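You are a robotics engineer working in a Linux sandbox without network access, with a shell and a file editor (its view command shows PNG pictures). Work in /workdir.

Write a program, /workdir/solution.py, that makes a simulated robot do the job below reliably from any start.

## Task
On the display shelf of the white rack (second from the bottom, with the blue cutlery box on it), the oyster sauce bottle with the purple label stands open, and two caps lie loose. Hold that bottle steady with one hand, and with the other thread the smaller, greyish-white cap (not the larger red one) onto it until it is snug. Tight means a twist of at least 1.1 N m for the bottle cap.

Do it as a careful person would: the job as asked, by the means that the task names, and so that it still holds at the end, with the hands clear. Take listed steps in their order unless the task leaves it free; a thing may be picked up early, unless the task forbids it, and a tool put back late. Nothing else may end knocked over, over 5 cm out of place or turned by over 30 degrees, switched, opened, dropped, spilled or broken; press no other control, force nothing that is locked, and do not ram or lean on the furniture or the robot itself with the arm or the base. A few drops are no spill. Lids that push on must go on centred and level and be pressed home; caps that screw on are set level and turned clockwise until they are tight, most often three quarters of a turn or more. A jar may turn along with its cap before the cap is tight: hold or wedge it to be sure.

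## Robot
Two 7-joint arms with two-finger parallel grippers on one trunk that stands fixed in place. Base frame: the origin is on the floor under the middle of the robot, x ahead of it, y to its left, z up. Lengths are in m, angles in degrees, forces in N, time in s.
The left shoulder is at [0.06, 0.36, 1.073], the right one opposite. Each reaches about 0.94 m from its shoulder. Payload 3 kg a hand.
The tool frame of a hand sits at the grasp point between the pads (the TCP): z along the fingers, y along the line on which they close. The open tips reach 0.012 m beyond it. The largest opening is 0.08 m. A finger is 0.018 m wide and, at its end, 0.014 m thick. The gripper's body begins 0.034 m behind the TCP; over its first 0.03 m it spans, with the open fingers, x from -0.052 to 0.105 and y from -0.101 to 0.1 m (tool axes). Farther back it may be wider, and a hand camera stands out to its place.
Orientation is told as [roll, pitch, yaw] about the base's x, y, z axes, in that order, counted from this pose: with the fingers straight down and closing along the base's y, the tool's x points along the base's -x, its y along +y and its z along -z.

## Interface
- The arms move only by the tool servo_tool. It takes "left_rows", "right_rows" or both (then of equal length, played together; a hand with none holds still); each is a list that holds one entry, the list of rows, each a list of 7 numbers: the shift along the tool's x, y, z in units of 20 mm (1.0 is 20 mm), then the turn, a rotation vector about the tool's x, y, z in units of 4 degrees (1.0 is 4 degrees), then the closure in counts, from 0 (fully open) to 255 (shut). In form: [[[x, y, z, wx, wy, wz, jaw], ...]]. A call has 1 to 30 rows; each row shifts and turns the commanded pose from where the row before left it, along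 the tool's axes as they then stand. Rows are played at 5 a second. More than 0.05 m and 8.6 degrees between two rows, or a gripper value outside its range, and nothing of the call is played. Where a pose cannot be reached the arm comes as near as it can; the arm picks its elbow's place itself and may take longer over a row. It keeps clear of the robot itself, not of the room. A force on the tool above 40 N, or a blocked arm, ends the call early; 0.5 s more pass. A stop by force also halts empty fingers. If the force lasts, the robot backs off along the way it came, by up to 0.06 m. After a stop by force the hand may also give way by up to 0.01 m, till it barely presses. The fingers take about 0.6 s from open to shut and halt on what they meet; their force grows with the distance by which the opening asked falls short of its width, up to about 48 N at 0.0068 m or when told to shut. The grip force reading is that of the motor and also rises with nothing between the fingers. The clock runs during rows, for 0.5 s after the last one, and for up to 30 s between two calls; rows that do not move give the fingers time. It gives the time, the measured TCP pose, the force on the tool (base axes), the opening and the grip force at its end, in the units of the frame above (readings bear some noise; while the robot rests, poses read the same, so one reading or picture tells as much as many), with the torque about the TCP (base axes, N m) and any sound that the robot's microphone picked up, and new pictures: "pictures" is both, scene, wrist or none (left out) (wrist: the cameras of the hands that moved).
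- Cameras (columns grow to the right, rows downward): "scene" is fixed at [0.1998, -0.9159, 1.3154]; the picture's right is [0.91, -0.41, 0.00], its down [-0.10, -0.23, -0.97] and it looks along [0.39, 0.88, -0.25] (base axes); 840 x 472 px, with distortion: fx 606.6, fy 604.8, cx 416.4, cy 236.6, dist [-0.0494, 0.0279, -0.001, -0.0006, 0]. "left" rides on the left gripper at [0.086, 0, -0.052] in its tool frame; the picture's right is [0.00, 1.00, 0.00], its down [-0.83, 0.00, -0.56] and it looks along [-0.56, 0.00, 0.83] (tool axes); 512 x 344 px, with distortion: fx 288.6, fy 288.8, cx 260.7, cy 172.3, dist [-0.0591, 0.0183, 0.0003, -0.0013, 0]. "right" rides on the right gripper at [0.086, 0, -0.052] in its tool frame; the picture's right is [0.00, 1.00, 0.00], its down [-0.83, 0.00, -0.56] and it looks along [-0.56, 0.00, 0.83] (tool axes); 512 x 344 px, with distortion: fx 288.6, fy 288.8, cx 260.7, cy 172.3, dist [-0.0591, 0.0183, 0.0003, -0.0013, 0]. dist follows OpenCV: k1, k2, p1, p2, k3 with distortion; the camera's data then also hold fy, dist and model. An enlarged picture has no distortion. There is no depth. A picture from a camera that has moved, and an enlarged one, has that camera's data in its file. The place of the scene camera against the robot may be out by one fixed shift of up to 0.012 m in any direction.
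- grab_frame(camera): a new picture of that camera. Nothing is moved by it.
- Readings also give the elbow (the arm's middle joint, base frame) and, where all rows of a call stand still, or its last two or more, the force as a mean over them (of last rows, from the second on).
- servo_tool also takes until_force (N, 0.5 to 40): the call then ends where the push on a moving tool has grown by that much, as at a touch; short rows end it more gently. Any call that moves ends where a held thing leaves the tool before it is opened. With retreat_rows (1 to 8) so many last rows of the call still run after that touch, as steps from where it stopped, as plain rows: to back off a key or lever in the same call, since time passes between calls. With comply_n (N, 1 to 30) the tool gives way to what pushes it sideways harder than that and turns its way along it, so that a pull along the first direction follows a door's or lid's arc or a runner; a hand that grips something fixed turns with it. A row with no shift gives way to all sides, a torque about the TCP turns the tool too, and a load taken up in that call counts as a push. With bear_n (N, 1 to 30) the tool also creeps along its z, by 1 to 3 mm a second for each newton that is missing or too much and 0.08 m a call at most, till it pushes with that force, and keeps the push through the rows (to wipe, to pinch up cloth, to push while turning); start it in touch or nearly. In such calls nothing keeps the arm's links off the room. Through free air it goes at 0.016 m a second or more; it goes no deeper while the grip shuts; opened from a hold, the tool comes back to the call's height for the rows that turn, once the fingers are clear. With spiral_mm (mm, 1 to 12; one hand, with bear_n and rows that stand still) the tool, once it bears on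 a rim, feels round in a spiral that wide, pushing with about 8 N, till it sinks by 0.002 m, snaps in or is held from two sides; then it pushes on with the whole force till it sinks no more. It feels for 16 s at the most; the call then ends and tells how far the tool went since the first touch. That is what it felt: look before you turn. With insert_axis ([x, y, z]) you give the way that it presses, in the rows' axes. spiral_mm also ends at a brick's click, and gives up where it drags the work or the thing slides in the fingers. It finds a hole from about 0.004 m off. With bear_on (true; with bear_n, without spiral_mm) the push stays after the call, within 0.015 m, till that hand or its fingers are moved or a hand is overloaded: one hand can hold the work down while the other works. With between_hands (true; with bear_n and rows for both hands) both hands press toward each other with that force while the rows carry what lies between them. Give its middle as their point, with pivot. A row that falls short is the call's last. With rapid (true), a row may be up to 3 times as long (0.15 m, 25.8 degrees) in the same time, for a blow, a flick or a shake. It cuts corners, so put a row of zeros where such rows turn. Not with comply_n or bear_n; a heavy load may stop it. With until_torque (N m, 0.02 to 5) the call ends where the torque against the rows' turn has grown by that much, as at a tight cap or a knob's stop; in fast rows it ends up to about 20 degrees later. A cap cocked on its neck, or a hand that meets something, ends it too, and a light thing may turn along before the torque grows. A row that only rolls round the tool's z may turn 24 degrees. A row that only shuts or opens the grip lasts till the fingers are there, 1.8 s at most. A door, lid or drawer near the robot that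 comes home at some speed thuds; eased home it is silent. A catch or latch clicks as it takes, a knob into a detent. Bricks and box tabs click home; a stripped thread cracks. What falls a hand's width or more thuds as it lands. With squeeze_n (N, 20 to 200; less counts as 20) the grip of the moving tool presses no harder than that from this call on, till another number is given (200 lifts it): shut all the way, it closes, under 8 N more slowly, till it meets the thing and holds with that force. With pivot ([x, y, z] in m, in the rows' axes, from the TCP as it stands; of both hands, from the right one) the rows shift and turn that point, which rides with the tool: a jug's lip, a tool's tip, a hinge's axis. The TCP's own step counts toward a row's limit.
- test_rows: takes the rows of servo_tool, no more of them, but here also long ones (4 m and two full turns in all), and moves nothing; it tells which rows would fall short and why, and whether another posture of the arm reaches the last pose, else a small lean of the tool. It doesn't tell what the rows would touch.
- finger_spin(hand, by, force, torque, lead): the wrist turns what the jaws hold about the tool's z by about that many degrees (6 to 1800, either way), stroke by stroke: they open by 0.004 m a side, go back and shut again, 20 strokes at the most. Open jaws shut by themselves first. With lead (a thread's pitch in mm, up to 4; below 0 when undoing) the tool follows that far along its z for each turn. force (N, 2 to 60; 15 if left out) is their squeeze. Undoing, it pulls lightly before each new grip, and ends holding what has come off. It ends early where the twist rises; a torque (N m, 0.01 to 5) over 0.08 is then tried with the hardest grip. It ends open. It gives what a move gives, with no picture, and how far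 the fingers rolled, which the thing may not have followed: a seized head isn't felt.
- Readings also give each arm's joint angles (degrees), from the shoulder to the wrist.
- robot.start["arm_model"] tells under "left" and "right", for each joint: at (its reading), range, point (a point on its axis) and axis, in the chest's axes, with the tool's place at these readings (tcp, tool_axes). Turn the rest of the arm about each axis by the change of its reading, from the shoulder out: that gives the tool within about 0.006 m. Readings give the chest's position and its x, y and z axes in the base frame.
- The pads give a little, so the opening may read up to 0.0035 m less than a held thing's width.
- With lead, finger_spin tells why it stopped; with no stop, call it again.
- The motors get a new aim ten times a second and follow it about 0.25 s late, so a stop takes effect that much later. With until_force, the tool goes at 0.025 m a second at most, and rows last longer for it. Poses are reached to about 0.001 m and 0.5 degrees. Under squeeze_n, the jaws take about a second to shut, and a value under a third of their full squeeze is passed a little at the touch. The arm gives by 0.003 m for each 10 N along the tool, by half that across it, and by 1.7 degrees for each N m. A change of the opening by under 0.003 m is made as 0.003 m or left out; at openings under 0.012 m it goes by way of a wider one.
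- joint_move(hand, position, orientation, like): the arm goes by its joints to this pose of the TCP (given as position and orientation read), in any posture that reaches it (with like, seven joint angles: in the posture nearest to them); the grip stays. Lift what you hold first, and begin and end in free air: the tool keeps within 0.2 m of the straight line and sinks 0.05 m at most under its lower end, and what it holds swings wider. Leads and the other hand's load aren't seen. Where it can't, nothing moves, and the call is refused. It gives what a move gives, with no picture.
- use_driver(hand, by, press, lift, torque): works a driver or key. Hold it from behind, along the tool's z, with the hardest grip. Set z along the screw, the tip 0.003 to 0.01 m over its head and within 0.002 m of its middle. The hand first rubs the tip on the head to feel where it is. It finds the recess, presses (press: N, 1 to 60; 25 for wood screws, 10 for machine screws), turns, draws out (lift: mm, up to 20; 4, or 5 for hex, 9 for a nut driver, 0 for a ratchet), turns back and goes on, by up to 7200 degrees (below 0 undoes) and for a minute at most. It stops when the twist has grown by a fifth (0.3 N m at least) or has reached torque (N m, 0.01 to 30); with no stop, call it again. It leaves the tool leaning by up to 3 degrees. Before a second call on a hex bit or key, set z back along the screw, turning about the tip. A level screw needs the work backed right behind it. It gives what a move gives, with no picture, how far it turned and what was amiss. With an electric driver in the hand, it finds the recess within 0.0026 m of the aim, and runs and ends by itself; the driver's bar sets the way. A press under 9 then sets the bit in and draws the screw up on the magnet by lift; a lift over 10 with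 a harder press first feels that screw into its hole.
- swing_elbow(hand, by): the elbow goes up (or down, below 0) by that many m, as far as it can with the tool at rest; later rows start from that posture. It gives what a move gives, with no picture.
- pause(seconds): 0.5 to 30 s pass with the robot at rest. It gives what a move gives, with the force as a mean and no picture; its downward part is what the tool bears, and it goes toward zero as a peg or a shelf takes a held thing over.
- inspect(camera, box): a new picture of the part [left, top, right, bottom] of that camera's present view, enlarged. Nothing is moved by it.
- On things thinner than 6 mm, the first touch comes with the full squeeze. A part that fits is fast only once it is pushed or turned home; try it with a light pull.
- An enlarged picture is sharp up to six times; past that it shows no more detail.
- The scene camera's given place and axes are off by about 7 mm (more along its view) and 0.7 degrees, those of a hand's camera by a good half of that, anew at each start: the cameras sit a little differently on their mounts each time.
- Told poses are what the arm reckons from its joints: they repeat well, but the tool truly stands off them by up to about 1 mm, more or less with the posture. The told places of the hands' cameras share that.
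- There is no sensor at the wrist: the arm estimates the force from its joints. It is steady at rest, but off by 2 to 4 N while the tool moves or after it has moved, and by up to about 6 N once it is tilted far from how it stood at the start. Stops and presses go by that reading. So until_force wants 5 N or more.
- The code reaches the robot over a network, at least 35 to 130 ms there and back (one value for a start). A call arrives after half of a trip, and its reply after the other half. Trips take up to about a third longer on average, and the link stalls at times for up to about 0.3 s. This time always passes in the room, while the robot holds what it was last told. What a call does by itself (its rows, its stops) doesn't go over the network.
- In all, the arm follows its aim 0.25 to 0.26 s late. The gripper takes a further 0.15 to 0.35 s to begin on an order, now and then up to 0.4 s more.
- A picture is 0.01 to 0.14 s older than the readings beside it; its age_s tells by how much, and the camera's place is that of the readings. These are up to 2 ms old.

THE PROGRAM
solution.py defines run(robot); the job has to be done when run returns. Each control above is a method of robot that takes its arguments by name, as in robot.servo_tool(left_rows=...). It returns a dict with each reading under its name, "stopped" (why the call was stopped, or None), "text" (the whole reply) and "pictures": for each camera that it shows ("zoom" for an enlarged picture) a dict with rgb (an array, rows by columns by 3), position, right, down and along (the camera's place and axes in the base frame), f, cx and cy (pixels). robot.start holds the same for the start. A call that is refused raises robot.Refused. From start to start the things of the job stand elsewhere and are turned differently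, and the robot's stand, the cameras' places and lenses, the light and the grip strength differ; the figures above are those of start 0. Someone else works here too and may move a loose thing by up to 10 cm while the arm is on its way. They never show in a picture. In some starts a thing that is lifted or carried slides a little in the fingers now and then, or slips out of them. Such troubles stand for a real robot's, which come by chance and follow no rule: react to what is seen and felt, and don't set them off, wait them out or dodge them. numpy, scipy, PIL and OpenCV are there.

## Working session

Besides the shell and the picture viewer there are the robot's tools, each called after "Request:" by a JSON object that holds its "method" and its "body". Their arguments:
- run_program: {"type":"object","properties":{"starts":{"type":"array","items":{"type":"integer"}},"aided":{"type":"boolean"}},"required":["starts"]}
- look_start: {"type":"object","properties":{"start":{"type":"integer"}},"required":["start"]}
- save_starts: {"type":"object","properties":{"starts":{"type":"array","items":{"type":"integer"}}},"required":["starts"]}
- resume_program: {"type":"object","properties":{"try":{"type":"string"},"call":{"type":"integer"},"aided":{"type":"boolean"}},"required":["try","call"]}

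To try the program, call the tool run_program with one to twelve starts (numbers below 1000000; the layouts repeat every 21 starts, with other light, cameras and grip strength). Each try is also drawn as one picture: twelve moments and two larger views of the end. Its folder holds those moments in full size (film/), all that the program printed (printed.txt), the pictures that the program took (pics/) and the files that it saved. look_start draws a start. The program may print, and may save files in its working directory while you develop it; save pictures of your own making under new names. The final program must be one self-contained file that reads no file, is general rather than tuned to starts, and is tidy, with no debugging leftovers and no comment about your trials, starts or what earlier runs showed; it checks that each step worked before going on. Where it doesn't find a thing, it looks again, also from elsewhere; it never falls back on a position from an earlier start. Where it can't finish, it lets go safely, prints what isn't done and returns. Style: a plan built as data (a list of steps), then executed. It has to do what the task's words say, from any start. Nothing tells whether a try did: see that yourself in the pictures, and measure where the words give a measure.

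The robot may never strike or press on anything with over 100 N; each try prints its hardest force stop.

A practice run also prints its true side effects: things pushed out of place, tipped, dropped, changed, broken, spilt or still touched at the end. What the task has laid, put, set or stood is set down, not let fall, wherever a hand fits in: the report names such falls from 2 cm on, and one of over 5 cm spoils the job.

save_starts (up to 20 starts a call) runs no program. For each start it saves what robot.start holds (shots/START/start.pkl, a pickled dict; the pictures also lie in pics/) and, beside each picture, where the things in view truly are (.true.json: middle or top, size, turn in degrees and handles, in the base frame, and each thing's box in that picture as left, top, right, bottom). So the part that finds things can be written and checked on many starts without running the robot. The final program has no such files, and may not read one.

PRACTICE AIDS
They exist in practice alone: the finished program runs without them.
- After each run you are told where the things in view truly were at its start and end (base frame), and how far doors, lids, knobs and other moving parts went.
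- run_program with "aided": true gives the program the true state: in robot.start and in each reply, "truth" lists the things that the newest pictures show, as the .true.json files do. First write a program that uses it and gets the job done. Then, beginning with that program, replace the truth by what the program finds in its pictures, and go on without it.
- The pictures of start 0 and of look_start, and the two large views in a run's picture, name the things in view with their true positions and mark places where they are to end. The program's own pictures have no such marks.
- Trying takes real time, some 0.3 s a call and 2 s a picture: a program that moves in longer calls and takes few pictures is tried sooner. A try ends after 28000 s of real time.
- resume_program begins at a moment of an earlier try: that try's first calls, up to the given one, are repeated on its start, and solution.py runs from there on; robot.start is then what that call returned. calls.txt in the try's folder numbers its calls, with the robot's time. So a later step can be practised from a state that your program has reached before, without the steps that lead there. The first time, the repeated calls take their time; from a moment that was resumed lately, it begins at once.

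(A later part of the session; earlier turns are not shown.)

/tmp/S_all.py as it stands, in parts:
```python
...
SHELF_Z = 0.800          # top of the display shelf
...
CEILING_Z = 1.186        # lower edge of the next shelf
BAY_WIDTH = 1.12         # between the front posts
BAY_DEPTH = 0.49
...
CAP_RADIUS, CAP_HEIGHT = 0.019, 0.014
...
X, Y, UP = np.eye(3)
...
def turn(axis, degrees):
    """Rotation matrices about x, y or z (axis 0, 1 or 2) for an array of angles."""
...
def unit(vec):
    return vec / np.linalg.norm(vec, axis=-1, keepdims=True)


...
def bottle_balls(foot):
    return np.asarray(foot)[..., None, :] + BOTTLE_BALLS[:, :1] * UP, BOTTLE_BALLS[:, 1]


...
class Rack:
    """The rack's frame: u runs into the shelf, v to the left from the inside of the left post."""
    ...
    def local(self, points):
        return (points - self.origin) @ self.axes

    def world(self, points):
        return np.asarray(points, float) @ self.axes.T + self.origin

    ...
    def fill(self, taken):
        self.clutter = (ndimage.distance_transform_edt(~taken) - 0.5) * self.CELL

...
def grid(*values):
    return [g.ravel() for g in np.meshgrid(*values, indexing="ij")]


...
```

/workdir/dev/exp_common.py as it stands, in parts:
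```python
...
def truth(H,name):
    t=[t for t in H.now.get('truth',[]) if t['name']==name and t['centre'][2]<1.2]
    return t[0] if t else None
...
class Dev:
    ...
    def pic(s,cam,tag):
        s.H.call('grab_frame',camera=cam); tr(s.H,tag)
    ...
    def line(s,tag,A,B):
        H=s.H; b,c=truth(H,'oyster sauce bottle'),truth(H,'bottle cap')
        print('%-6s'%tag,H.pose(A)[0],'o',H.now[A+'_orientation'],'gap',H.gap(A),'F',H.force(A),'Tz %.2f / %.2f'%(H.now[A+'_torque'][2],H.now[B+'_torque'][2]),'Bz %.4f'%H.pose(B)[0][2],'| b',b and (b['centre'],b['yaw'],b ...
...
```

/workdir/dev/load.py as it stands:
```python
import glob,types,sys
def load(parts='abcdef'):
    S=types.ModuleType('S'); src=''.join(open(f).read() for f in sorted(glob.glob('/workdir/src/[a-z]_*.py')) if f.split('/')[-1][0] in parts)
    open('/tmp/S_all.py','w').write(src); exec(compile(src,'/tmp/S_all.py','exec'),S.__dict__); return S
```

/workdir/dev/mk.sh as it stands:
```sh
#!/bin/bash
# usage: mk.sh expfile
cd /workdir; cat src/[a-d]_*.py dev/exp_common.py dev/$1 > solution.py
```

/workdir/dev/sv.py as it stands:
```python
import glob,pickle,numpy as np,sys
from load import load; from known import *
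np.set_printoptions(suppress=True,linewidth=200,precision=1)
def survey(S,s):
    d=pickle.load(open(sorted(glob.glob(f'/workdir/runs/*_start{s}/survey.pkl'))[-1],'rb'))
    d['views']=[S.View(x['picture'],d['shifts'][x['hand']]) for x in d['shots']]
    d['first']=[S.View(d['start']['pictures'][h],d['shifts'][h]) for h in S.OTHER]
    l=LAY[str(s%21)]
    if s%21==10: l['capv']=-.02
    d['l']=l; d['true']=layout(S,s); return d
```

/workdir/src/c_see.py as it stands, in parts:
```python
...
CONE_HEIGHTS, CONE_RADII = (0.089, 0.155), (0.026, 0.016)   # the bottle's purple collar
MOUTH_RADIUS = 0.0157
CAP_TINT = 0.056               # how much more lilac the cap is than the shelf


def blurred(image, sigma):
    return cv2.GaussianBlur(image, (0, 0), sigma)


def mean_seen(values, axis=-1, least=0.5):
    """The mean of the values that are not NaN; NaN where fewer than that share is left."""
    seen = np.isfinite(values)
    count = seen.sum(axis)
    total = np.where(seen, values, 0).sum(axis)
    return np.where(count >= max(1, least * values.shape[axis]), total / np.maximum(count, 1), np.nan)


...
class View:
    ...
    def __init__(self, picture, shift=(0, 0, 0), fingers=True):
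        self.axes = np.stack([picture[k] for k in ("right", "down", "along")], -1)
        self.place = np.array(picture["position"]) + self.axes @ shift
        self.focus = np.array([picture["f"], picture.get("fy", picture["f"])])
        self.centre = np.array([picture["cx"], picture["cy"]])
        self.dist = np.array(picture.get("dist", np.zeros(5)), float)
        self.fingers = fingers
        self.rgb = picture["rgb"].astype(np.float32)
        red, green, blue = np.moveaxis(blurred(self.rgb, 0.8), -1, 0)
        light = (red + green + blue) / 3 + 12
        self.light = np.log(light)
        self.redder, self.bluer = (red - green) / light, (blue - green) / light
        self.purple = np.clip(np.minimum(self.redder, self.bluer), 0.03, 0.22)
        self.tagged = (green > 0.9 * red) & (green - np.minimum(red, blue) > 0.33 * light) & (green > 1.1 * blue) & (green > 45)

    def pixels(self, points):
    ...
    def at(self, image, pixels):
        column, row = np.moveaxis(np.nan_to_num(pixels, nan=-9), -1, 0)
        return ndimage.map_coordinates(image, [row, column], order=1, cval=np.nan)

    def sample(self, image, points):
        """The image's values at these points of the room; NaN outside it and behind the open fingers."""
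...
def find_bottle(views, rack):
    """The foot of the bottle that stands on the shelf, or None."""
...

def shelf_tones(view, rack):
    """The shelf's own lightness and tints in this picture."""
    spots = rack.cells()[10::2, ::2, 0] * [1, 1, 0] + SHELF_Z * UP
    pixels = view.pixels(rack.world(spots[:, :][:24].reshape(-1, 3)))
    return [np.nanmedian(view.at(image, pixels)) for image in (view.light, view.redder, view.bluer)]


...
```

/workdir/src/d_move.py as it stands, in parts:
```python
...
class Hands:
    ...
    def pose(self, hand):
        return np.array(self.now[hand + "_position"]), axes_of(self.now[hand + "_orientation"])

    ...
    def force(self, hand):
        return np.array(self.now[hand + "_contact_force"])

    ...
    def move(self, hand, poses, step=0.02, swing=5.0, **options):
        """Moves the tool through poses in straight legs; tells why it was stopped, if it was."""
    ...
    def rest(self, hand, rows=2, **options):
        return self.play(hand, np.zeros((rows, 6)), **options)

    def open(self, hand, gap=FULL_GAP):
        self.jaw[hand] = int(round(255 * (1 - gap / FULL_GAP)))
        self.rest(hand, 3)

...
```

View /workdir/dev/m.png

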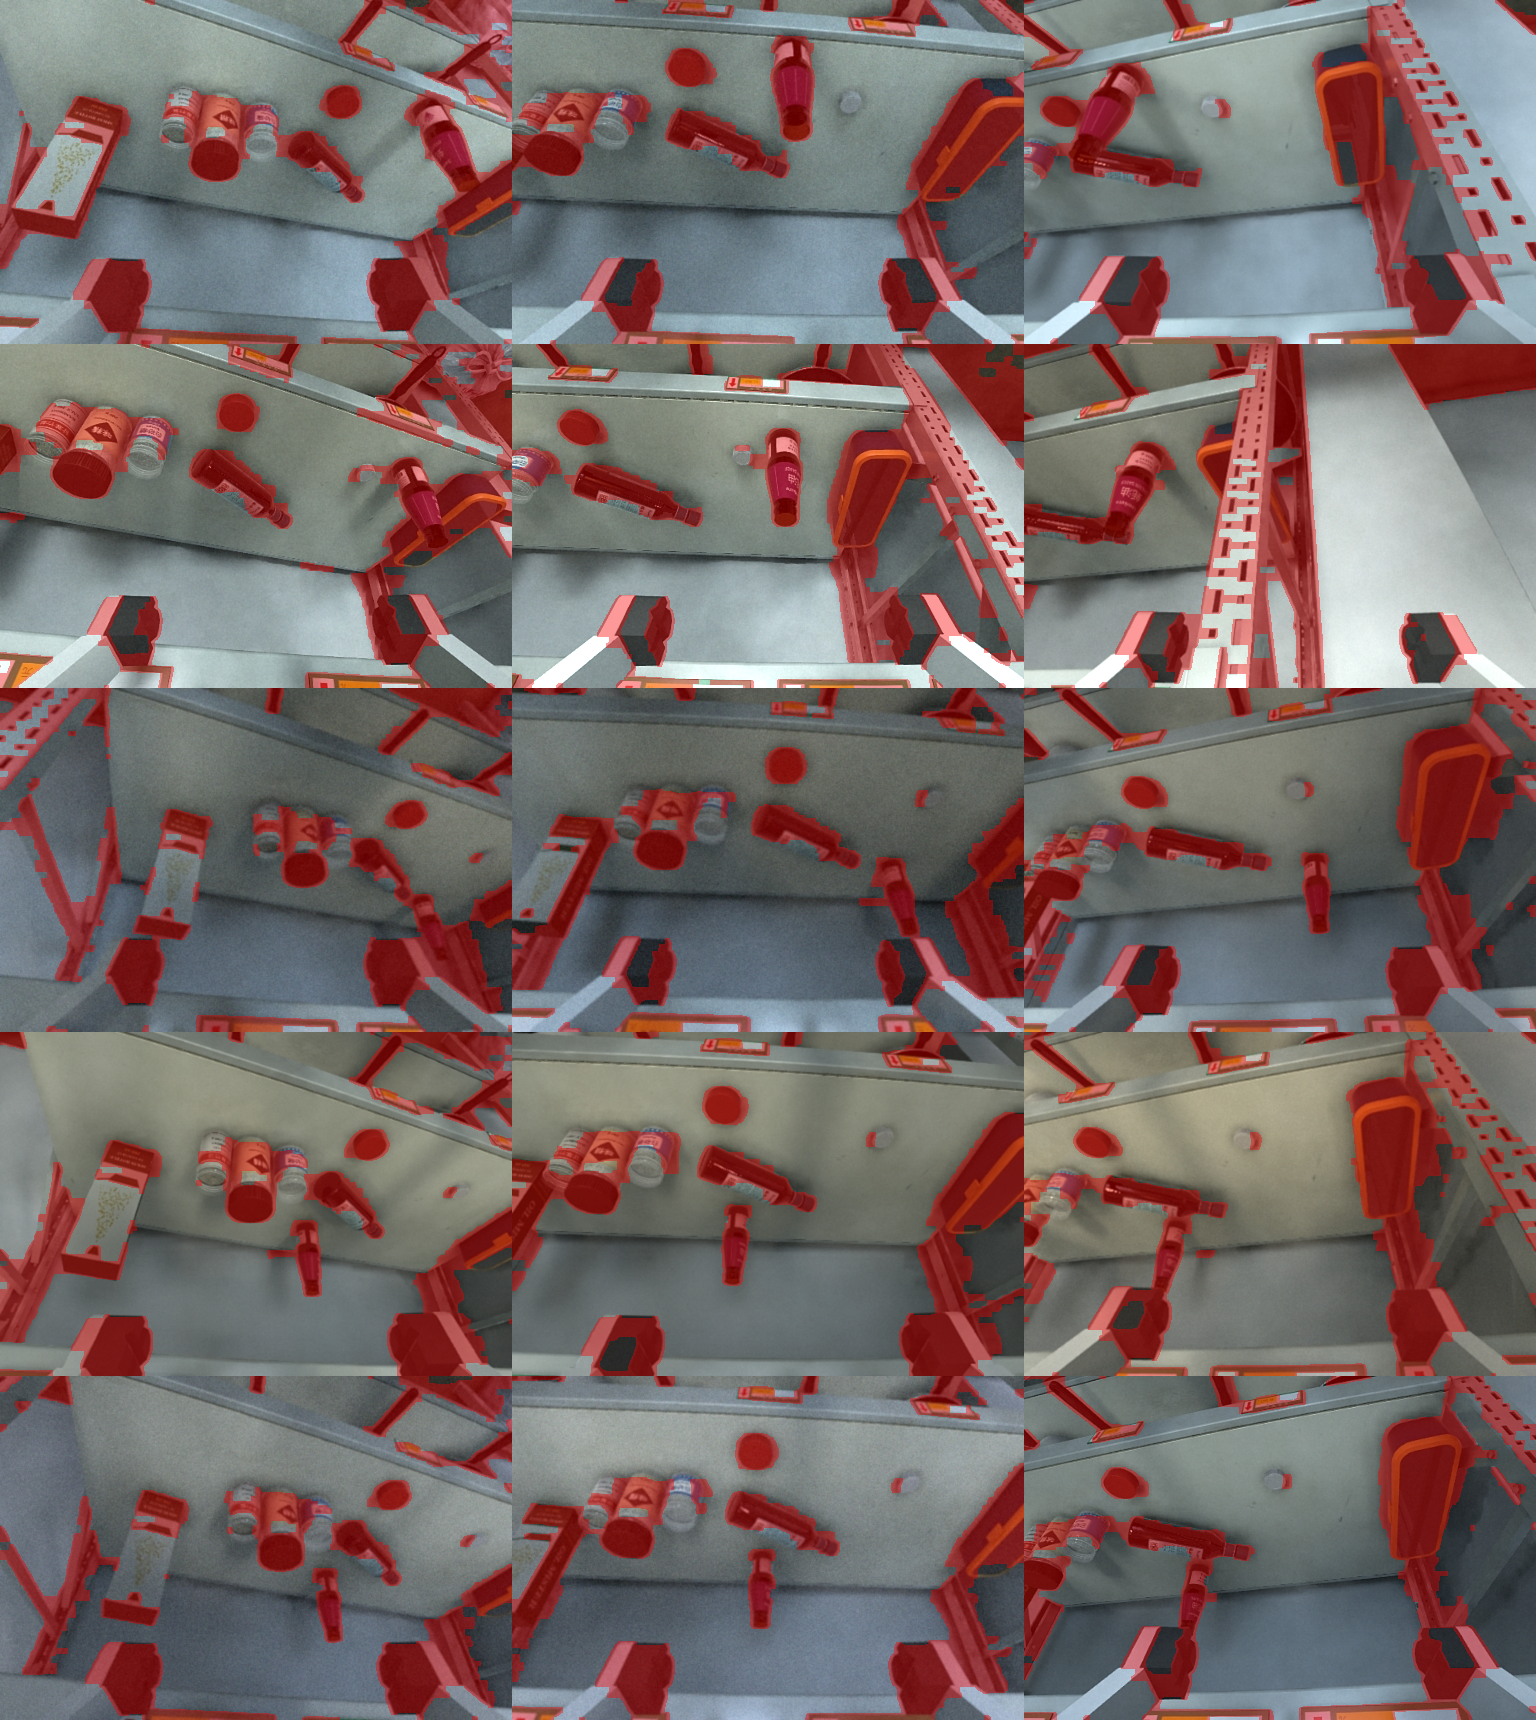

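```bash
cd /workdir; python3 - <<'E'
s=open('src/c_see.py').read()
i=s.index('def shelf_tones')
s=s[:i]+'''def plain_pixels(view, rack):
    """The pixels that are neither much darker than the shelf nor strongly coloured."""
    u, v = grid(np.arange(0.01, BAY_DEPTH, 0.02), np.arange(-BAY_WIDTH, 0, 0.02))
    shelf = view.pixels(rack.world(np.column_stack([u, v, SHELF_Z + 0 * u])))
    light, redder, bluer = [blurred(image, 1.2) - mean_seen(np.sort(view.at(image, shelf)), least=0)
                            for image in (view.light, view.redder, view.bluer)]
    return (np.abs(redder) < 0.13) & (bluer > -0.12) & (bluer < 0.26) & (light > -0.75)


def things_in(view, rack):
    """The pixels that show something other than bare shelf or wall."""
    tint = blurred(view.lilac, 1.6)
    tinted = tint - ndimage.median_filter(tint[:, ::4], (1, 25)).repeat(4, 1)[:, :tint.shape[1]] > 0.6 * CAP_TINT
    edged = np.abs(np.gradient(blurred(view.light, 1.2), axis=1)) > 0.035
    things = (tinted | edged | ~plain_pixels(view, rack)).astype(np.uint8)
    return cv2.morphologyEx(cv2.morphologyEx(things, cv2.MORPH_CLOSE, np.ones((5, 9))), cv2.MORPH_OPEN, np.ones((5, 5)))


def find_clutter(views, rack, foot):
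    """The cells of the bay that other things than the bottle may fill."""
    cells = rack.cells()
    points = rack.world(cells)
    seen, filled, other = np.zeros((3,) + rack.GRID_SHAPE)
    for view in views:
        eye = rack.local(view.place)
        entry = eye + (cells - eye) * (eye[0] / (eye[0] - cells[..., :1]))
        through_bay = (entry[..., 1] < -0.01) & (entry[..., 1] > 0.01 - BAY_WIDTH) & (entry[..., 2] < CEILING_Z - 0.01)
        thing = np.where(through_bay, view.sample(things_in(view, rack).astype(np.float32), points), np.nan)
        rays = unit(points - view.place)
        for centre, radius in zip(*bottle_balls(foot)):
            thing[(np.linalg.norm(np.cross(centre - view.place, rays), axis=-1) < radius + 0.016) & (thing > 0)] = 2
        seen, filled, other = seen + (thing >= 0), filled + (thing > 0.7), other + (np.abs(thing - 1) < 0.3)
    taken = (other > 0) & (seen - filled <= (seen >= 5)) & (cells[..., 0] > 0.01) & (cells[..., 2] < SHELF_Z + TALLEST)
    taken &= np.linalg.norm((points - foot)[..., :2], axis=-1) > 0.04
    parts, _ = ndimage.label(taken)
    taken &= np.isin(parts, parts[:, :, :2])
    return taken


def cap_match(views, rack, middle, reach, cell):
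    """Places on the shelf round a middle, and how much each looks like the cap in each view (1 at best)."""
    span = [np.arange(-r, r + cell / 2, cell) for r in reach]
    spots = middle * [1, 1, 0] + np.stack(np.meshgrid(*span, [SHELF_Z + CAP_HEIGHT / 2], indexing="ij"), -1)[:, :, 0] @ rack.axes.T
    steps = np.arange(-round(0.04 / cell), round(0.04 / cell) + 1) * cell
    radius, angle = np.hypot(steps, steps[:, None]), np.arctan2(steps, steps[:, None])
    ring = (radius > CAP_RADIUS + 0.003) & (radius < CAP_RADIUS + 0.016)
    shapes = [radius < CAP_RADIUS] + [ring & (np.cos(angle - way) > 0.5) for way in np.arange(6) * np.pi / 3]
    matches = []
    for view in views:
        plain = np.nan_to_num(view.sample(ndimage.minimum_filter(plain_pixels(view, rack), 5).astype(np.float32), spots))
        tint = np.nan_to_num(view.sample(view.lilac, spots))
        share, total = [np.array([cv2.filter2D(image, -1, shape / shape.sum(), borderType=cv2.BORDER_CONSTANT)
                                  for shape in shapes]) for image in (plain, plain * tint)]
        tints = np.where(share > 0.5, total / np.maximum(share, 0.5), np.nan)
        steps = np.where(share[0] > 0.8, tints[0] - tints[1:], np.nan) / CAP_TINT
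        matches.append(mean_seen(1 - np.abs(steps - 1.1), 0) - np.nan_to_num(np.fmax.reduce(steps) - np.fmin.reduce(steps)) / 2)
    return spots, np.array(matches)


def find_cap(views, rack):
    """The place of the grey cap on the shelf, or None."""
    half = np.array([BAY_DEPTH, BAY_WIDTH]) / 2
    spots, matches = cap_match(views, rack, rack.world([half[0], -half[1], 0]), half + 0.02, 0.003)
    votes = np.nansum(np.maximum(matches, -0.2), 0)
    best = np.unravel_index(votes.argmax(), votes.shape)
    far = np.linalg.norm(spots - spots[best], axis=-1) > 0.03
    return spots[best], votes[best], votes[far].max(), matches[:, best[0], best[1]], spots[far][votes[far].argmax()]
'''
s=s.replace("""        self.purple = np.clip(""","""        self.lilac = 0.9 * self.bluer + 0.35 * self.redder
        self.purple = np.clip(""")
s=s.replace("""MOUTH_RADIUS = 0.0157
""","""MOUTH_RADIUS = 0.0157
TALLEST = 0.27                 # nothing on the shelf is taken to be taller
""")
s=s.replace("mean_seen(np.sort(view.at(image, shelf)), least=0)","np.nanmedian(view.at(image, shelf))")
open('src/c_see.py','w').write(s)
E
cd dev; cat > t8.py <<'E'
from sv import *
import time,cv2
from PIL import Image
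np.set_printoptions(precision=2)
S=load('abc'); ims=[]
for s in range(21,42):
    d=survey(S,s); kr,foot,cap=d['true']; rack=S.Rack(d['yaw'],d['front'],d['l']['capv']+.28); t=time.time()
    f,m=S.find_bottle(d['views'],rack); c=S.find_cap(d['views'],rack); t1=time.time()
    tk=S.find_clutter(d['views'],rack,f)
    print(s,((c[0]-cap)[:2]*1000).round(),'%.2f %.2f'%c[1:3],c[3],rack.local(c[4]),'%.1fs %.1fs'%(t1-t,time.time()-t1))
    h=(tk*np.arange(1,40)).max(-1); kh=((kr.clutter<0)*np.arange(1,40)).max(-1)
    im=cv2.applyColorMap(np.clip(h*12+(h>0)*20,0,255).astype('u1'),cv2.COLORMAP_TURBO)[...,::-1]*(h>0)[...,None]
    im=cv2.resize(im.astype('u1'),None,fx=4,fy=4,interpolation=0); k=cv2.resize((kh>0).astype('u1'),None,fx=4,fy=4,interpolation=0)
    im[cv2.morphologyEx(k,cv2.MORPH_GRADIENT,np.ones((2,2)))>0]=255
    p=(rack.local(foot)-rack.GRID_LOW)/.01*4; cv2.circle(im,(int(p[1]),int(p[0])),11,(255,0,255),1)
    im=im[::-1,::-1].copy(); cv2.putText(im,str(s),(3,230),0,.6,(255,255,255)); ims.append(im)
Image.fromarray(np.vstack([np.hstack(ims[i:i+3]) for i in range(0,21,3)])).save('m.png')
E
python3 t8.py 2>&1 | cut -c1-190
```

```text
21 [-2. -1.] 1.92 1.68 [0.19 0.66 0.61 0.47  nan  nan] [ 0.06 -0.27  0.81] 0.3s 0.6s
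22 [ 0. -2.] 3.84 1.45 [0.59 0.69 0.63 0.59 0.7  0.65] [-0.01 -0.4   0.81] 0.4s 0.6s
23 [-1. -1.] 3.09 1.50 [0.69 0.73  nan  nan 0.84 0.83] [-0.01 -0.36  0.81] 0.4s 0.6s
24 [-2.  0.] 2.81 1.36 [0.23 0.48 0.63 0.63 0.44 0.4 ] [-0.01 -0.06  0.81] 0.4s 0.6s
25 [-0.  1.] 4.43 2.10 [0.66 0.8  0.74 0.62 0.83 0.78] [-0.01 -0.37  0.81] 0.4s 0.5s
26 [-5.  1.] 4.38 2.24 [0.68 0.93 0.66 0.46 0.87 0.78] [-0.01 -0.35  0.81] 0.3s 0.5s
27 [-0. -1.] 3.21 1.56 [0.53 0.7  0.54  nan 0.77 0.68] [ 0.08 -0.42  0.81] 0.4s 0.5s
28 [-5. -1.] 3.01 1.52 [ nan 0.79 0.83 0.71 0.69  nan] [-0.01 -0.37  0.81] 0.4s 0.5s
29 [-1.  1.] 4.48 2.49 [0.68 0.87 0.75 0.62 0.78 0.77] [-0.01 -0.36  0.81] 0.4s 0.6s
30 [-4.  1.] 3.69 1.46 [0.74 0.45 0.55 0.42 0.8  0.73] [-0.01 -0.63  0.81] 0.4s 0.6s
31 [-5.  1.] 3.99 2.13 [0.58 0.72 0.61 0.57 0.79 0.71] [-0.01 -0.36  0.81] 0.4s 0.5s
32 [-2.  1.] 3.91 1.29 [0.61 0.71 0.57 0.57 0.72 0.74] [ 0.17 -0.2   0.81] 0.4s 0.5s
33 [0. 1.] 3.57 1.64 [0.64 0.7  0.5  0.33 0.7  0.7 ] [-0.01 -0.37  0.81] 0.4s 0.6s
34 [-1.  2.] 3.54 2.10 [ nan 0.79 0.75 0.61 0.7  0.68] [-0.01 -0.37  0.81] 0.4s 0.6s
35 [-6. -2.] 3.51 1.50 [0.5  0.73 0.51 0.41 0.74 0.63] [-0.01 -0.4   0.81] 0.4s 0.6s
36 [-5.  4.] 4.01 1.43 [0.46 0.82 0.75 0.66 0.73 0.59] [-0.01 -0.11  0.81] 0.4s 0.5s
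37 [-3. -2.] 4.49 1.69 [0.58 0.88 0.89 0.77 0.75 0.63] [-0.01 -0.37  0.81] 0.4s 0.5s
38 [-1.  1.] 2.89 1.06 [0.65 0.72  nan  nan 0.78 0.73] [ 0.04 -0.41  0.81] 0.3s 0.5s
39 [-4.  4.] 3.41 1.18 [0.6  0.65 0.5  0.35 0.68 0.63] [-0.01 -0.37  0.81] 0.4s 0.5s
40 [-2. -2.] 3.63 1.27 [0.44 0.78 0.7  0.38 0.77 0.57] [-0.01 -0.1   0.81] 0.4s 0.5s
41 [-2.  4.] 2.22 1.65 [0.28  nan 0.52 0.41 0.64 0.37] [-0.01 -0.37  0.81] 0.3s 0.5s
```

View /workdir/dev/m.png

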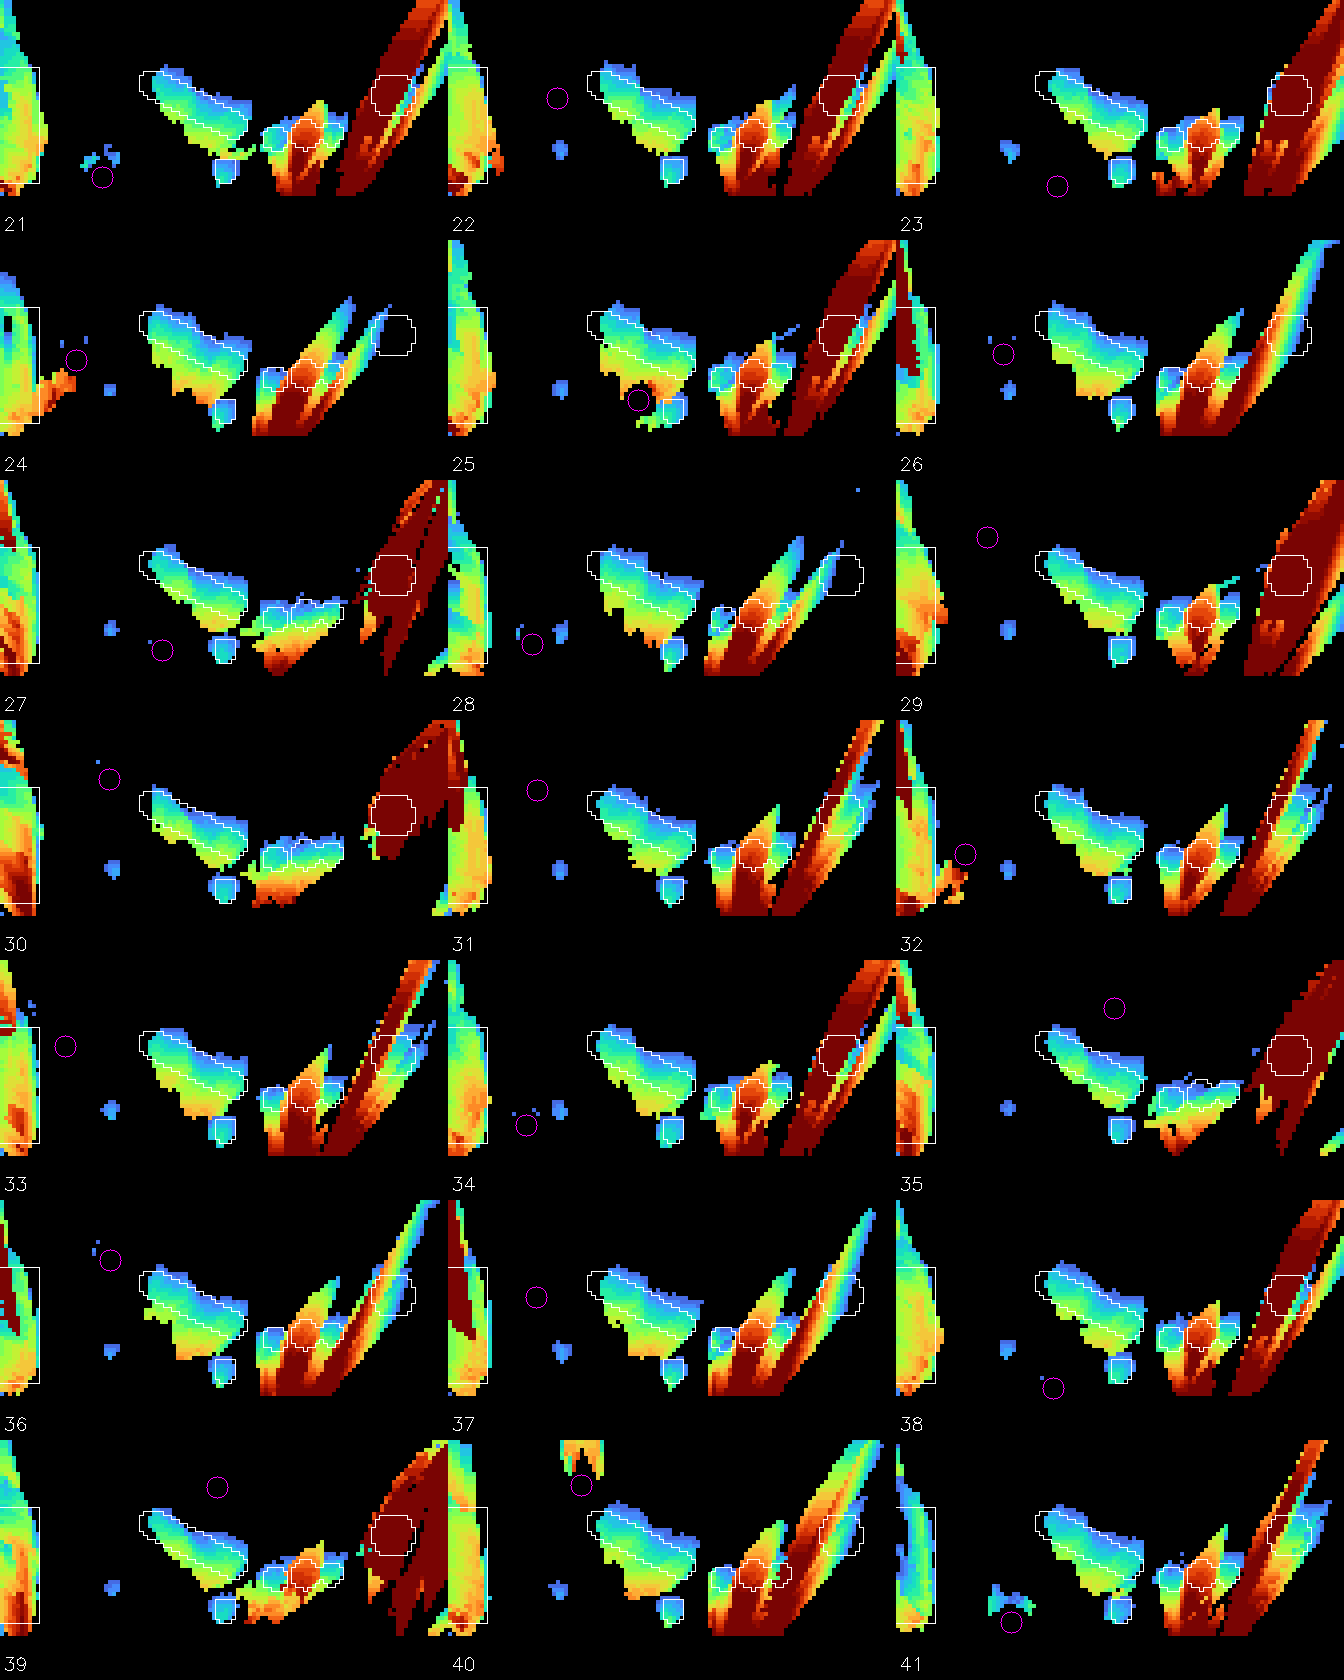

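```bash
cd /workdir; cat > dev/exp6.py <<'E'
def run(robot):
    D=Dev(robot,5); H=D.H; A,B='right','left'
    D.pic(A,'start'); D.line('start',A,B); p,r=H.pose(A)
    for dx,dy,tilt in [(0,0,0),(1.5,0,0),(-1.5,0,0),(0,1.5,0),(0,-1.5,0),(3,0,0),(-3,0,0),(0,3,0),(0,-3,0),(4.5,0,0),(0,4.5,0),(0,0,4),(0,0,8)]:
        rr=r@turn(1,tilt); q=p+r@[dx/1000,dy/1000,.007]-rr@[0,0,.007]
        H.move(A,[(q,rr)]); H.rest(A,2); f0=H.force(A)
        s=H.move(A,[(q-.028*UP,rr)],step=.002,until_force=6); H.rest(A,2)
        b,c=truth(H,'oyster sauce bottle'),truth(H,'bottle cap')
        print(dx,dy,tilt,'tcp',H.pose(A)[0],'dF',H.force(A)-f0,'Bz %.4f'%H.pose(B)[0][2],'cap-bottle',np.array(c['centre'])-b['centre'],'tilts',b['tilt'],c['tilt'],'cap-tcp',np.array(c['centre'])-H.pose(A)[0],bool(s))
        H.move(A,[(q,rr)],step=.005)
E
dev/mk.sh exp6.py
```

```text
(no output)
```

Request:
{"method": "resume_program", "body": {"try": "009_start5", "call": 52, "aided": true}}

```text
start 5: the program ran to its end; ended at 170 s after 66 calls; force stops 0; side effects: oyster was pushed out of place; oyster is still touched; oyster/cap is still touched; picture: runs/017_start5/film.png
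truly, at the start (base frame, m): oyster sauce bottle middle [0.859, -0.056, 0.89], turned 44.0 degrees; magnetic price tag middle [0.647, -0.254, 1.215], turned -90.0 degrees; magnetic price tag middle [0.647, 0.15, 1.215], turned -90.0 degrees; magnetic price tag middle [0.647, -0.086, 1.215], turned -90.0 degrees; magnetic price tag middle [0.647, 0.032, 1.215], turned -90.0 degrees; magnetic price tag middle [0.647, -0.44, 1.215], turned -90.0 degrees; oyster sauce bottle middle [0.736, -0.208, 1.326], turned -100.0 degrees; oyster sauce bottle middle [0.733, -0.321, 1.326], turned -89.0 degrees; sugar jar middle [0.738, -0.441, 1.283], turned -88.0 degrees; rice vinegar bottle middle [0.734, -0.09, 1.357], turned -77.0 degrees; light soy sauce bottle middle [0.735, 0.146, 1.357], turned -77.0 degrees; dark soy sauce bottle middle [0.738, 0.034, 1.357], turned -89.0 degrees; magnetic price tag middle [0.647, -0.558, 1.215], turned -90.0 degrees; sugar jar middle [0.848, -0.438, 1.283], turned -90.0 degrees; rice vinegar bottle middle [0.842, -0.09, 1.357], turned -87.0 degrees; jar lid middle [0.848, -0.438, 1.324], turned -90.0 degrees
truly, at the end (base frame, m): oyster sauce bottle middle [0.448, 0.104, 0.912], turned 86.0 degrees; bottle cap middle [0.45, 0.1, 1.039], turned -7.0 degrees; magnetic price tag middle [0.647, 0.15, 1.215], turned -90.0 degrees; magnetic price tag middle [0.647, -0.048, 0.772], turned -90.0 degrees; display cutlery box lid middle [0.836, 0.175, 0.868], turned to -0.0 degrees (shut 0.0, open 110.0); cutlery box middle [0.836, 0.176, 0.831], turned -86.0 degrees; light soy sauce bottle middle [0.735, 0.146, 1.357], turned -77.0 degrees; dark soy sauce bottle middle [0.738, 0.034, 1.357], turned -89.0 degrees
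truly, parts that move: display cutlery box lid turns from 0 (shut) to 110 (open) degrees: -0 at the start, -0 to -0 on the way, -0 at the end
  [start] t=71 bottle ([0.449, 0.1, 0.929], 85.0, 1) cap ([0.45, 0.1, 1.038], -7.0, 0)
start  [0.4499 0.1013 1.0457] o [0.0, 0.0, 90.0] gap 0.0375 F [2.1 0.5 0.3] Tz -0.05 / -0.20 Bz 0.8994 | b ([0.449, 0.1, 0.929], 85.0, 1) c ([0.45, 0.1, 1.038], -7.0, 0)
0 0 0 tcp [0.45   0.1012 1.0332] dF [-0.2  0.5 -0.6] Bz 0.8979 cap-bottle [ 0.001 -0.001  0.099] tilts 1 0 cap-tcp [ 0.     -0.0012 -0.0072] True
1.5 0 0 tcp [0.4501 0.1    1.0311] dF [ 0.3 -0.1 -0.2] Bz 0.8962 cap-bottle [ 0.001 -0.003  0.098] tilts 1 0 cap-tcp [-0.0001 -0.001  -0.0071] True
-1.5 0 0 tcp [0.4504 0.1029 1.0291] dF [-1.2  0.7  1.2] Bz 0.8946 cap-bottle [0.002 0.    0.098] tilts 1 0 cap-tcp [ 0.0006 -0.0009 -0.0071] True
0 1.5 0 tcp [0.448  0.102  1.0275] dF [ 0.8 -0.5  0. ] Bz 0.8929 cap-bottle [-0.001 -0.001  0.097] tilts 1 1 cap-tcp [ 0.     -0.001  -0.0075] True
0 -1.5 0 tcp [0.4515 0.1013 1.0266] dF [0.2 1.5 3.2] Bz 0.8916 cap-bottle [ 0.003 -0.002  0.098] tilts 1 0 cap-tcp [ 0.0005 -0.0013 -0.0076] True
3 0 0 tcp [0.4496 0.0986 1.0252] dF [-1.2 -0.3  2. ] Bz 0.8899 cap-bottle [ 0.001 -0.005  0.098] tilts 1 0 cap-tcp [ 0.0004 -0.0006 -0.0072] True
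-3 0 0 tcp [0.4498 0.1047 1.0233] dF [-0.5 -0.3  1.4] Bz 0.8885 cap-bottle [0.001 0.001 0.098] tilts 1 0 cap-tcp [ 0.0002 -0.0007 -0.0073] True
0 3 0 tcp [0.4458 0.1013 1.0216] dF [-0.6  0.2  0.5] Bz 0.8867 cap-bottle [-0.003 -0.003  0.097] tilts 1 0 cap-tcp [ 0.0002 -0.0013 -0.0076] True
0 -3 0 tcp [0.4534 0.1015 1.0202] dF [1.6 0.5 1.7] Bz 0.8854 cap-bottle [ 0.006 -0.004  0.098] tilts 1 0 cap-tcp [ 0.0006 -0.0015 -0.0072] True
4.5 0 0 tcp [0.4508 0.0977 1.0191] dF [-2.8 -0.3  2.2] Bz 0.8839 cap-bottle [ 0.003 -0.007  0.098] tilts 1 0 cap-tcp [ 0.0002 -0.0007 -0.0071] True
0 4.5 0 tcp [0.4454 0.1023 1.0183] dF [-0.7 -0.8  4.1] Bz 0.8836 cap-bottle [-0.002 -0.003  0.097] tilts 1 0 cap-tcp [ 0.0006 -0.0013 -0.0073] False
0 0 4 tcp [0.4503 0.1024 1.0188] dF [-1.9  0.8  5.1] Bz 0.8835 cap-bottle [ 0.003 -0.003  0.099] tilts 1 4 cap-tcp [ 0.0007 -0.0014 -0.0068] False
0 0 8 tcp [0.4497 0.1022 1.0192] dF [ 1.2 -0.4  1.2] Bz 0.8824 cap-bottle [ 0.002 -0.004  0.1  ] tilts 1 8 cap-tcp [ 0.0003 -0.0022 -0.0072] True
```

```bash
cd /workdir; sed -n '/^def run/,$p' runs/010_start5/solution.py; cut -c1-230 runs/010_start5/printed.txt | head -14; sed -n 50,60p runs/010_start5/calls.txt
```

```text
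def run(robot):
    D=Dev(robot,5); H=D.H; P=D.P; A,B='right','left'; bench=np.array([.45,.101,.839])
    def st(tag):
        D.show(tag,A); D.text(); D.show('   B',B); D.pic(A,tag)
    p,r=H.pose(A)
    H.move(A,[(p-.008*UP,r)],step=.004); st('near')
    H.move(A,[(p-.03*UP,r)],step=.002,until_force=6); st('touch')
    H.rest(A,3); st('rest')
    D.zoom('scene',bench+.19*UP,.05)
    H.rest(A,5,bear_n=6); st('bear')
    for k in range(4):
        H.play(A,[[0,0,0,0,0,-2.5]]*3 if k==0 else [[0,0,0,0,0,2.5]]*4,bear_n=6,until_torque=.3); st('turn%d'%k)
    H.call('finger_spin',hand=A,by=720,force=20,torque=1.3,lead=3); st('spin')
    D.zoom('scene',bench+.19*UP,.05)
near [0.45   0.1011 1.0367] [0.0, 0.1, 90.0] gap 0.0375 grip 18.0 F [ 3.1 -0.3  2. ] T [0.09, 0.49, 0.24] None 
   >> right joints allow a turn about the tool's z of: [150.0, -200.0]
   B [0.4495 0.103  0.8995] [-64.7, -90.0, -19.0] gap 0.052 grip 45.1 F [-1.7  1.5 -1.8] T [-0.32, -0.12, -0.18] None 
  [near] t=72 bottle ([0.449, 0.101, 0.929], 85.0, 1) cap ([0.451, 0.1, 1.029], -7.0, 0)
touch [0.4501 0.1014 1.0229] [0.2, 0.0, 90.1] gap 0.0375 grip 18.1 F [ 1.   1.7 -0.3] T [-0.06, 0.37, -0.03] stopped in row 10 (right hand): the force on the tool changed by as much as was asked; the commanded pose now lies on the
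   >> right joints allow a turn about the tool's z of: [150.0, -200.0] | stopped in row 10 (right hand): the force on the tool changed by as much as was asked; the commanded pose now lies on the row's line, as far along as the too
   B [0.4499 0.1033 0.8977] [-5.1, -90.0, -78.6] gap 0.052 grip 44.8 F [-0.5  0.4 -0.4] T [-0.26, -0.14, -0.26] stopped in row 10 (right hand): the force on the tool changed by as much as was asked; the commanded pose now lies on 
  [touch] t=75 bottle ([0.45, 0.101, 0.927], 85.0, 0) cap ([0.45, 0.1, 1.016], -7.0, 0)
rest [0.4501 0.1015 1.0228] [0.3, 0.0, 90.1] gap 0.0375 grip 17.8 F [ 1.4  2.3 -2. ] T [-0.02, 0.43, -0.01] None 
   >> right joints allow a turn about the tool's z of: [150.0, -200.0]
   B [0.4499 0.1035 0.8976] [-0.3, -90.0, -83.4] gap 0.052 grip 45.3 F [-0.9 -0.1 -0.4] T [-0.21, -0.26, -0.24] None 
  [rest] t=76 bottle ([0.45, 0.101, 0.927], 85.0, 0) cap ([0.45, 0.1, 1.016], -7.0, 0)
bear [0.4504 0.102  1.0212] [0.3, -0.1, 90.1] gap 0.0375 grip 17.7 F [-0.7  0.5  9.1] T [-0.05, 0.44, 0.13] None 
   >> right joints allow a turn about the tool's z of: [150.0, -200.0]
50 70.5 s grab_frame
51 70.6 s grab_frame
52 70.7 s inspect
53 72.0 s servo_tool
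54 72.0 s grab_frame
55 74.8 s servo_tool
56 74.8 s grab_frame
57 76.0 s servo_tool
58 76.1 s grab_frame
59 76.2 s grab_frame
60 76.3 s inspect
```

```bash
cd /workdir; cat > dev/exp6.py <<'E'
def run(robot):
    D=Dev(robot,5); H=D.H; A,B='right','left'
    D.pic(A,'start'); p,r=H.pose(A); hb=H.pose(B)
    for dx,dy,tilt in [(0,0,0),(2,0,0),(-2,0,0),(0,2,0),(0,-2,0),(3.5,0,0),(0,-3.5,0),(0,0,4)]:
        rr=r@turn(1,tilt); q=p+r@[dx/1000,dy/1000,.007]-rr@[0,0,.007]
        H.move(A,[(q,rr),(q-.009*UP,rr)],step=.005); t=H.now['clock']
        H.rest(A,3,bear_n=8,spiral_mm=4); s=H.now['stopped']; txt=[l for l in H.now['text'].split('\n') if not l.startswith(('left_','right_','chest','clock','right joints','left joints'))]
        b,c=truth(H,'oyster sauce bottle'),truth(H,'bottle cap')
        print(dx,dy,tilt,'%.1fs'%(H.now['clock']-t),'tcp',H.pose(A)[0],'F',H.force(A),'B',H.pose(B)[0],'b',b['centre'],'cap-bottle',np.array(c['centre'])-b['centre'],'tilts',b['tilt'],c['tilt'],'cap-tcp',np.array(c['centre'])-H.pose(A)[0],s,txt)
        pp,r2=H.pose(A); H.move(A,[(pp+.015*UP,r2),(q,rr)],step=.005)
E
dev/mk.sh exp6.py
```

```text
(no output)
```

Request:
{"method": "resume_program", "body": {"try": "009_start5", "call": 52, "aided": true}}

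```text
start 5: the program ran to its end; ended at 220 s after 25 calls; force stops 0; side effects: oyster was pushed out of place; oyster is still touched; oyster/cap is still touched; picture: runs/018_start5/film.png
truly, at the start (base frame, m): oyster sauce bottle middle [0.859, -0.056, 0.89], turned 44.0 degrees; magnetic price tag middle [0.647, -0.254, 1.215], turned -90.0 degrees; magnetic price tag middle [0.647, 0.15, 1.215], turned -90.0 degrees; magnetic price tag middle [0.647, -0.086, 1.215], turned -90.0 degrees; magnetic price tag middle [0.647, 0.032, 1.215], turned -90.0 degrees; magnetic price tag middle [0.647, -0.44, 1.215], turned -90.0 degrees; oyster sauce bottle middle [0.736, -0.208, 1.326], turned -100.0 degrees; oyster sauce bottle middle [0.733, -0.321, 1.326], turned -89.0 degrees; sugar jar middle [0.738, -0.441, 1.283], turned -88.0 degrees; rice vinegar bottle middle [0.734, -0.09, 1.357], turned -77.0 degrees; light soy sauce bottle middle [0.735, 0.146, 1.357], turned -77.0 degrees; dark soy sauce bottle middle [0.738, 0.034, 1.357], turned -89.0 degrees; magnetic price tag middle [0.647, -0.558, 1.215], turned -90.0 degrees; sugar jar middle [0.848, -0.438, 1.283], turned -90.0 degrees; rice vinegar bottle middle [0.842, -0.09, 1.357], turned -87.0 degrees; jar lid middle [0.848, -0.438, 1.324], turned -90.0 degrees
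truly, at the end (base frame, m): oyster sauce bottle middle [0.449, 0.103, 0.928], turned 88.0 degrees; bottle cap middle [0.449, 0.099, 1.034], turned -8.0 degrees; magnetic price tag middle [0.647, 0.15, 1.215], turned -90.0 degrees; magnetic price tag middle [0.647, -0.048, 0.772], turned -90.0 degrees; display cutlery box lid middle [0.836, 0.175, 0.868], turned to -0.0 degrees (shut 0.0, open 110.0); cutlery box middle [0.836, 0.176, 0.831], turned -86.0 degrees; light soy sauce bottle middle [0.735, 0.146, 1.357], turned -77.0 degrees; dark soy sauce bottle middle [0.738, 0.034, 1.357], turned -89.0 degrees
truly, parts that move: display cutlery box lid turns from 0 (shut) to 110 (open) degrees: -0 at the start, -0 to -0 on the way, -0 at the end
  [start] t=71 bottle ([0.449, 0.1, 0.929], 85.0, 1) cap ([0.45, 0.1, 1.038], -7.0, 0)
0 0 0 4.8s tcp [0.449  0.1039 1.023 ] F [ 2.  -0.3 -0.4] B [0.4495 0.103  0.8977] b [0.449, 0.101, 0.928] cap-bottle [0.    0.002 0.088] tilts 1 1 cap-tcp [ 0.     -0.0009 -0.007 ] stopped in row 3 (right hand): it sank and bears again, or is held from two sides; the commanded pose is now the measured one ['the right tool went since the first touch: [-0.0012, 0.0022, -0.0091]', 'stopped in row 3 (right hand): it sank and bears again, or is held from two sides; the commanded pose is now the measured one']
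2 0 0 17.4s tcp [0.4485 0.1033 1.0298] F [0.9 1.5 7.9] B [0.4497 0.1033 0.896 ] b [0.449, 0.102, 0.926] cap-bottle [0.    0.    0.097] tilts 4 0 cap-tcp [ 0.0005 -0.0013 -0.0068] None ['the right tool went since the first touch: [-0.002, 0.0032, -0.0002]']
-2 0 0 17.5s tcp [0.4475 0.1062 1.0297] F [ 2.1 -0.2  8.2] B [0.4488 0.1031 0.8961] b [0.448, 0.103, 0.926] cap-bottle [0.    0.002 0.096] tilts 6 0 cap-tcp [ 0.0005 -0.0012 -0.0077] None ['the right tool went since the first touch: [-0.0021, 0.0028, 0.0001]']
0 2 0 17.6s tcp [0.4505 0.1052 1.0299] F [-2.   0.4  7.5] B [0.4501 0.103  0.8961] b [0.45, 0.103, 0.926] cap-bottle [0.001 0.001 0.097] tilts 7 0 cap-tcp [ 0.0005 -0.0012 -0.0069] None ['the right tool went since the first touch: [0.002, 0.003, 0.0004]']
0 -2 0 17.6s tcp [0.4492 0.1047 1.0302] F [0.1 0.4 8. ] B [0.4495 0.1034 0.8961] b [0.449, 0.103, 0.926] cap-bottle [0.    0.    0.097] tilts 8 0 cap-tcp [-0.0002 -0.0017 -0.0072] None ['the right tool went since the first touch: [-0.0032, 0.0029, 0.0001]']
3.5 0 0 17.5s tcp [0.4476 0.096  1.0307] F [ 6.1 -0.8  6.2] B [0.449  0.1034 0.8961] b [0.448, 0.103, 0.926] cap-bottle [ 0.    -0.008  0.098] tilts 7 1 cap-tcp [ 0.0004 -0.001  -0.0067] None ['the right tool went since the first touch: [-0.0027, -0.0018, 0.0006]']
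0 -3.5 0 17.4s tcp [0.449  0.1034 1.0302] F [ 2.4 -0.2  7.1] B [0.4492 0.1033 0.896 ] b [0.449, 0.103, 0.927] cap-bottle [0.    0.    0.096] tilts 7 1 cap-tcp [ 0.     -0.0004 -0.0072] None ['the right tool went since the first touch: [-0.0043, 0.002, 0.0]']
0 0 4 17.4s tcp [0.4486 0.0989 1.0316] F [3.1 0.1 6.8] B [0.4488 0.1027 0.8962] b [0.448, 0.102, 0.927] cap-bottle [ 0.001 -0.004  0.097] tilts 6 3 cap-tcp [ 0.0004 -0.0009 -0.0076] None ['the right tool went since the first touch: [-0.0013, -0.0026, 0.0005]']
```

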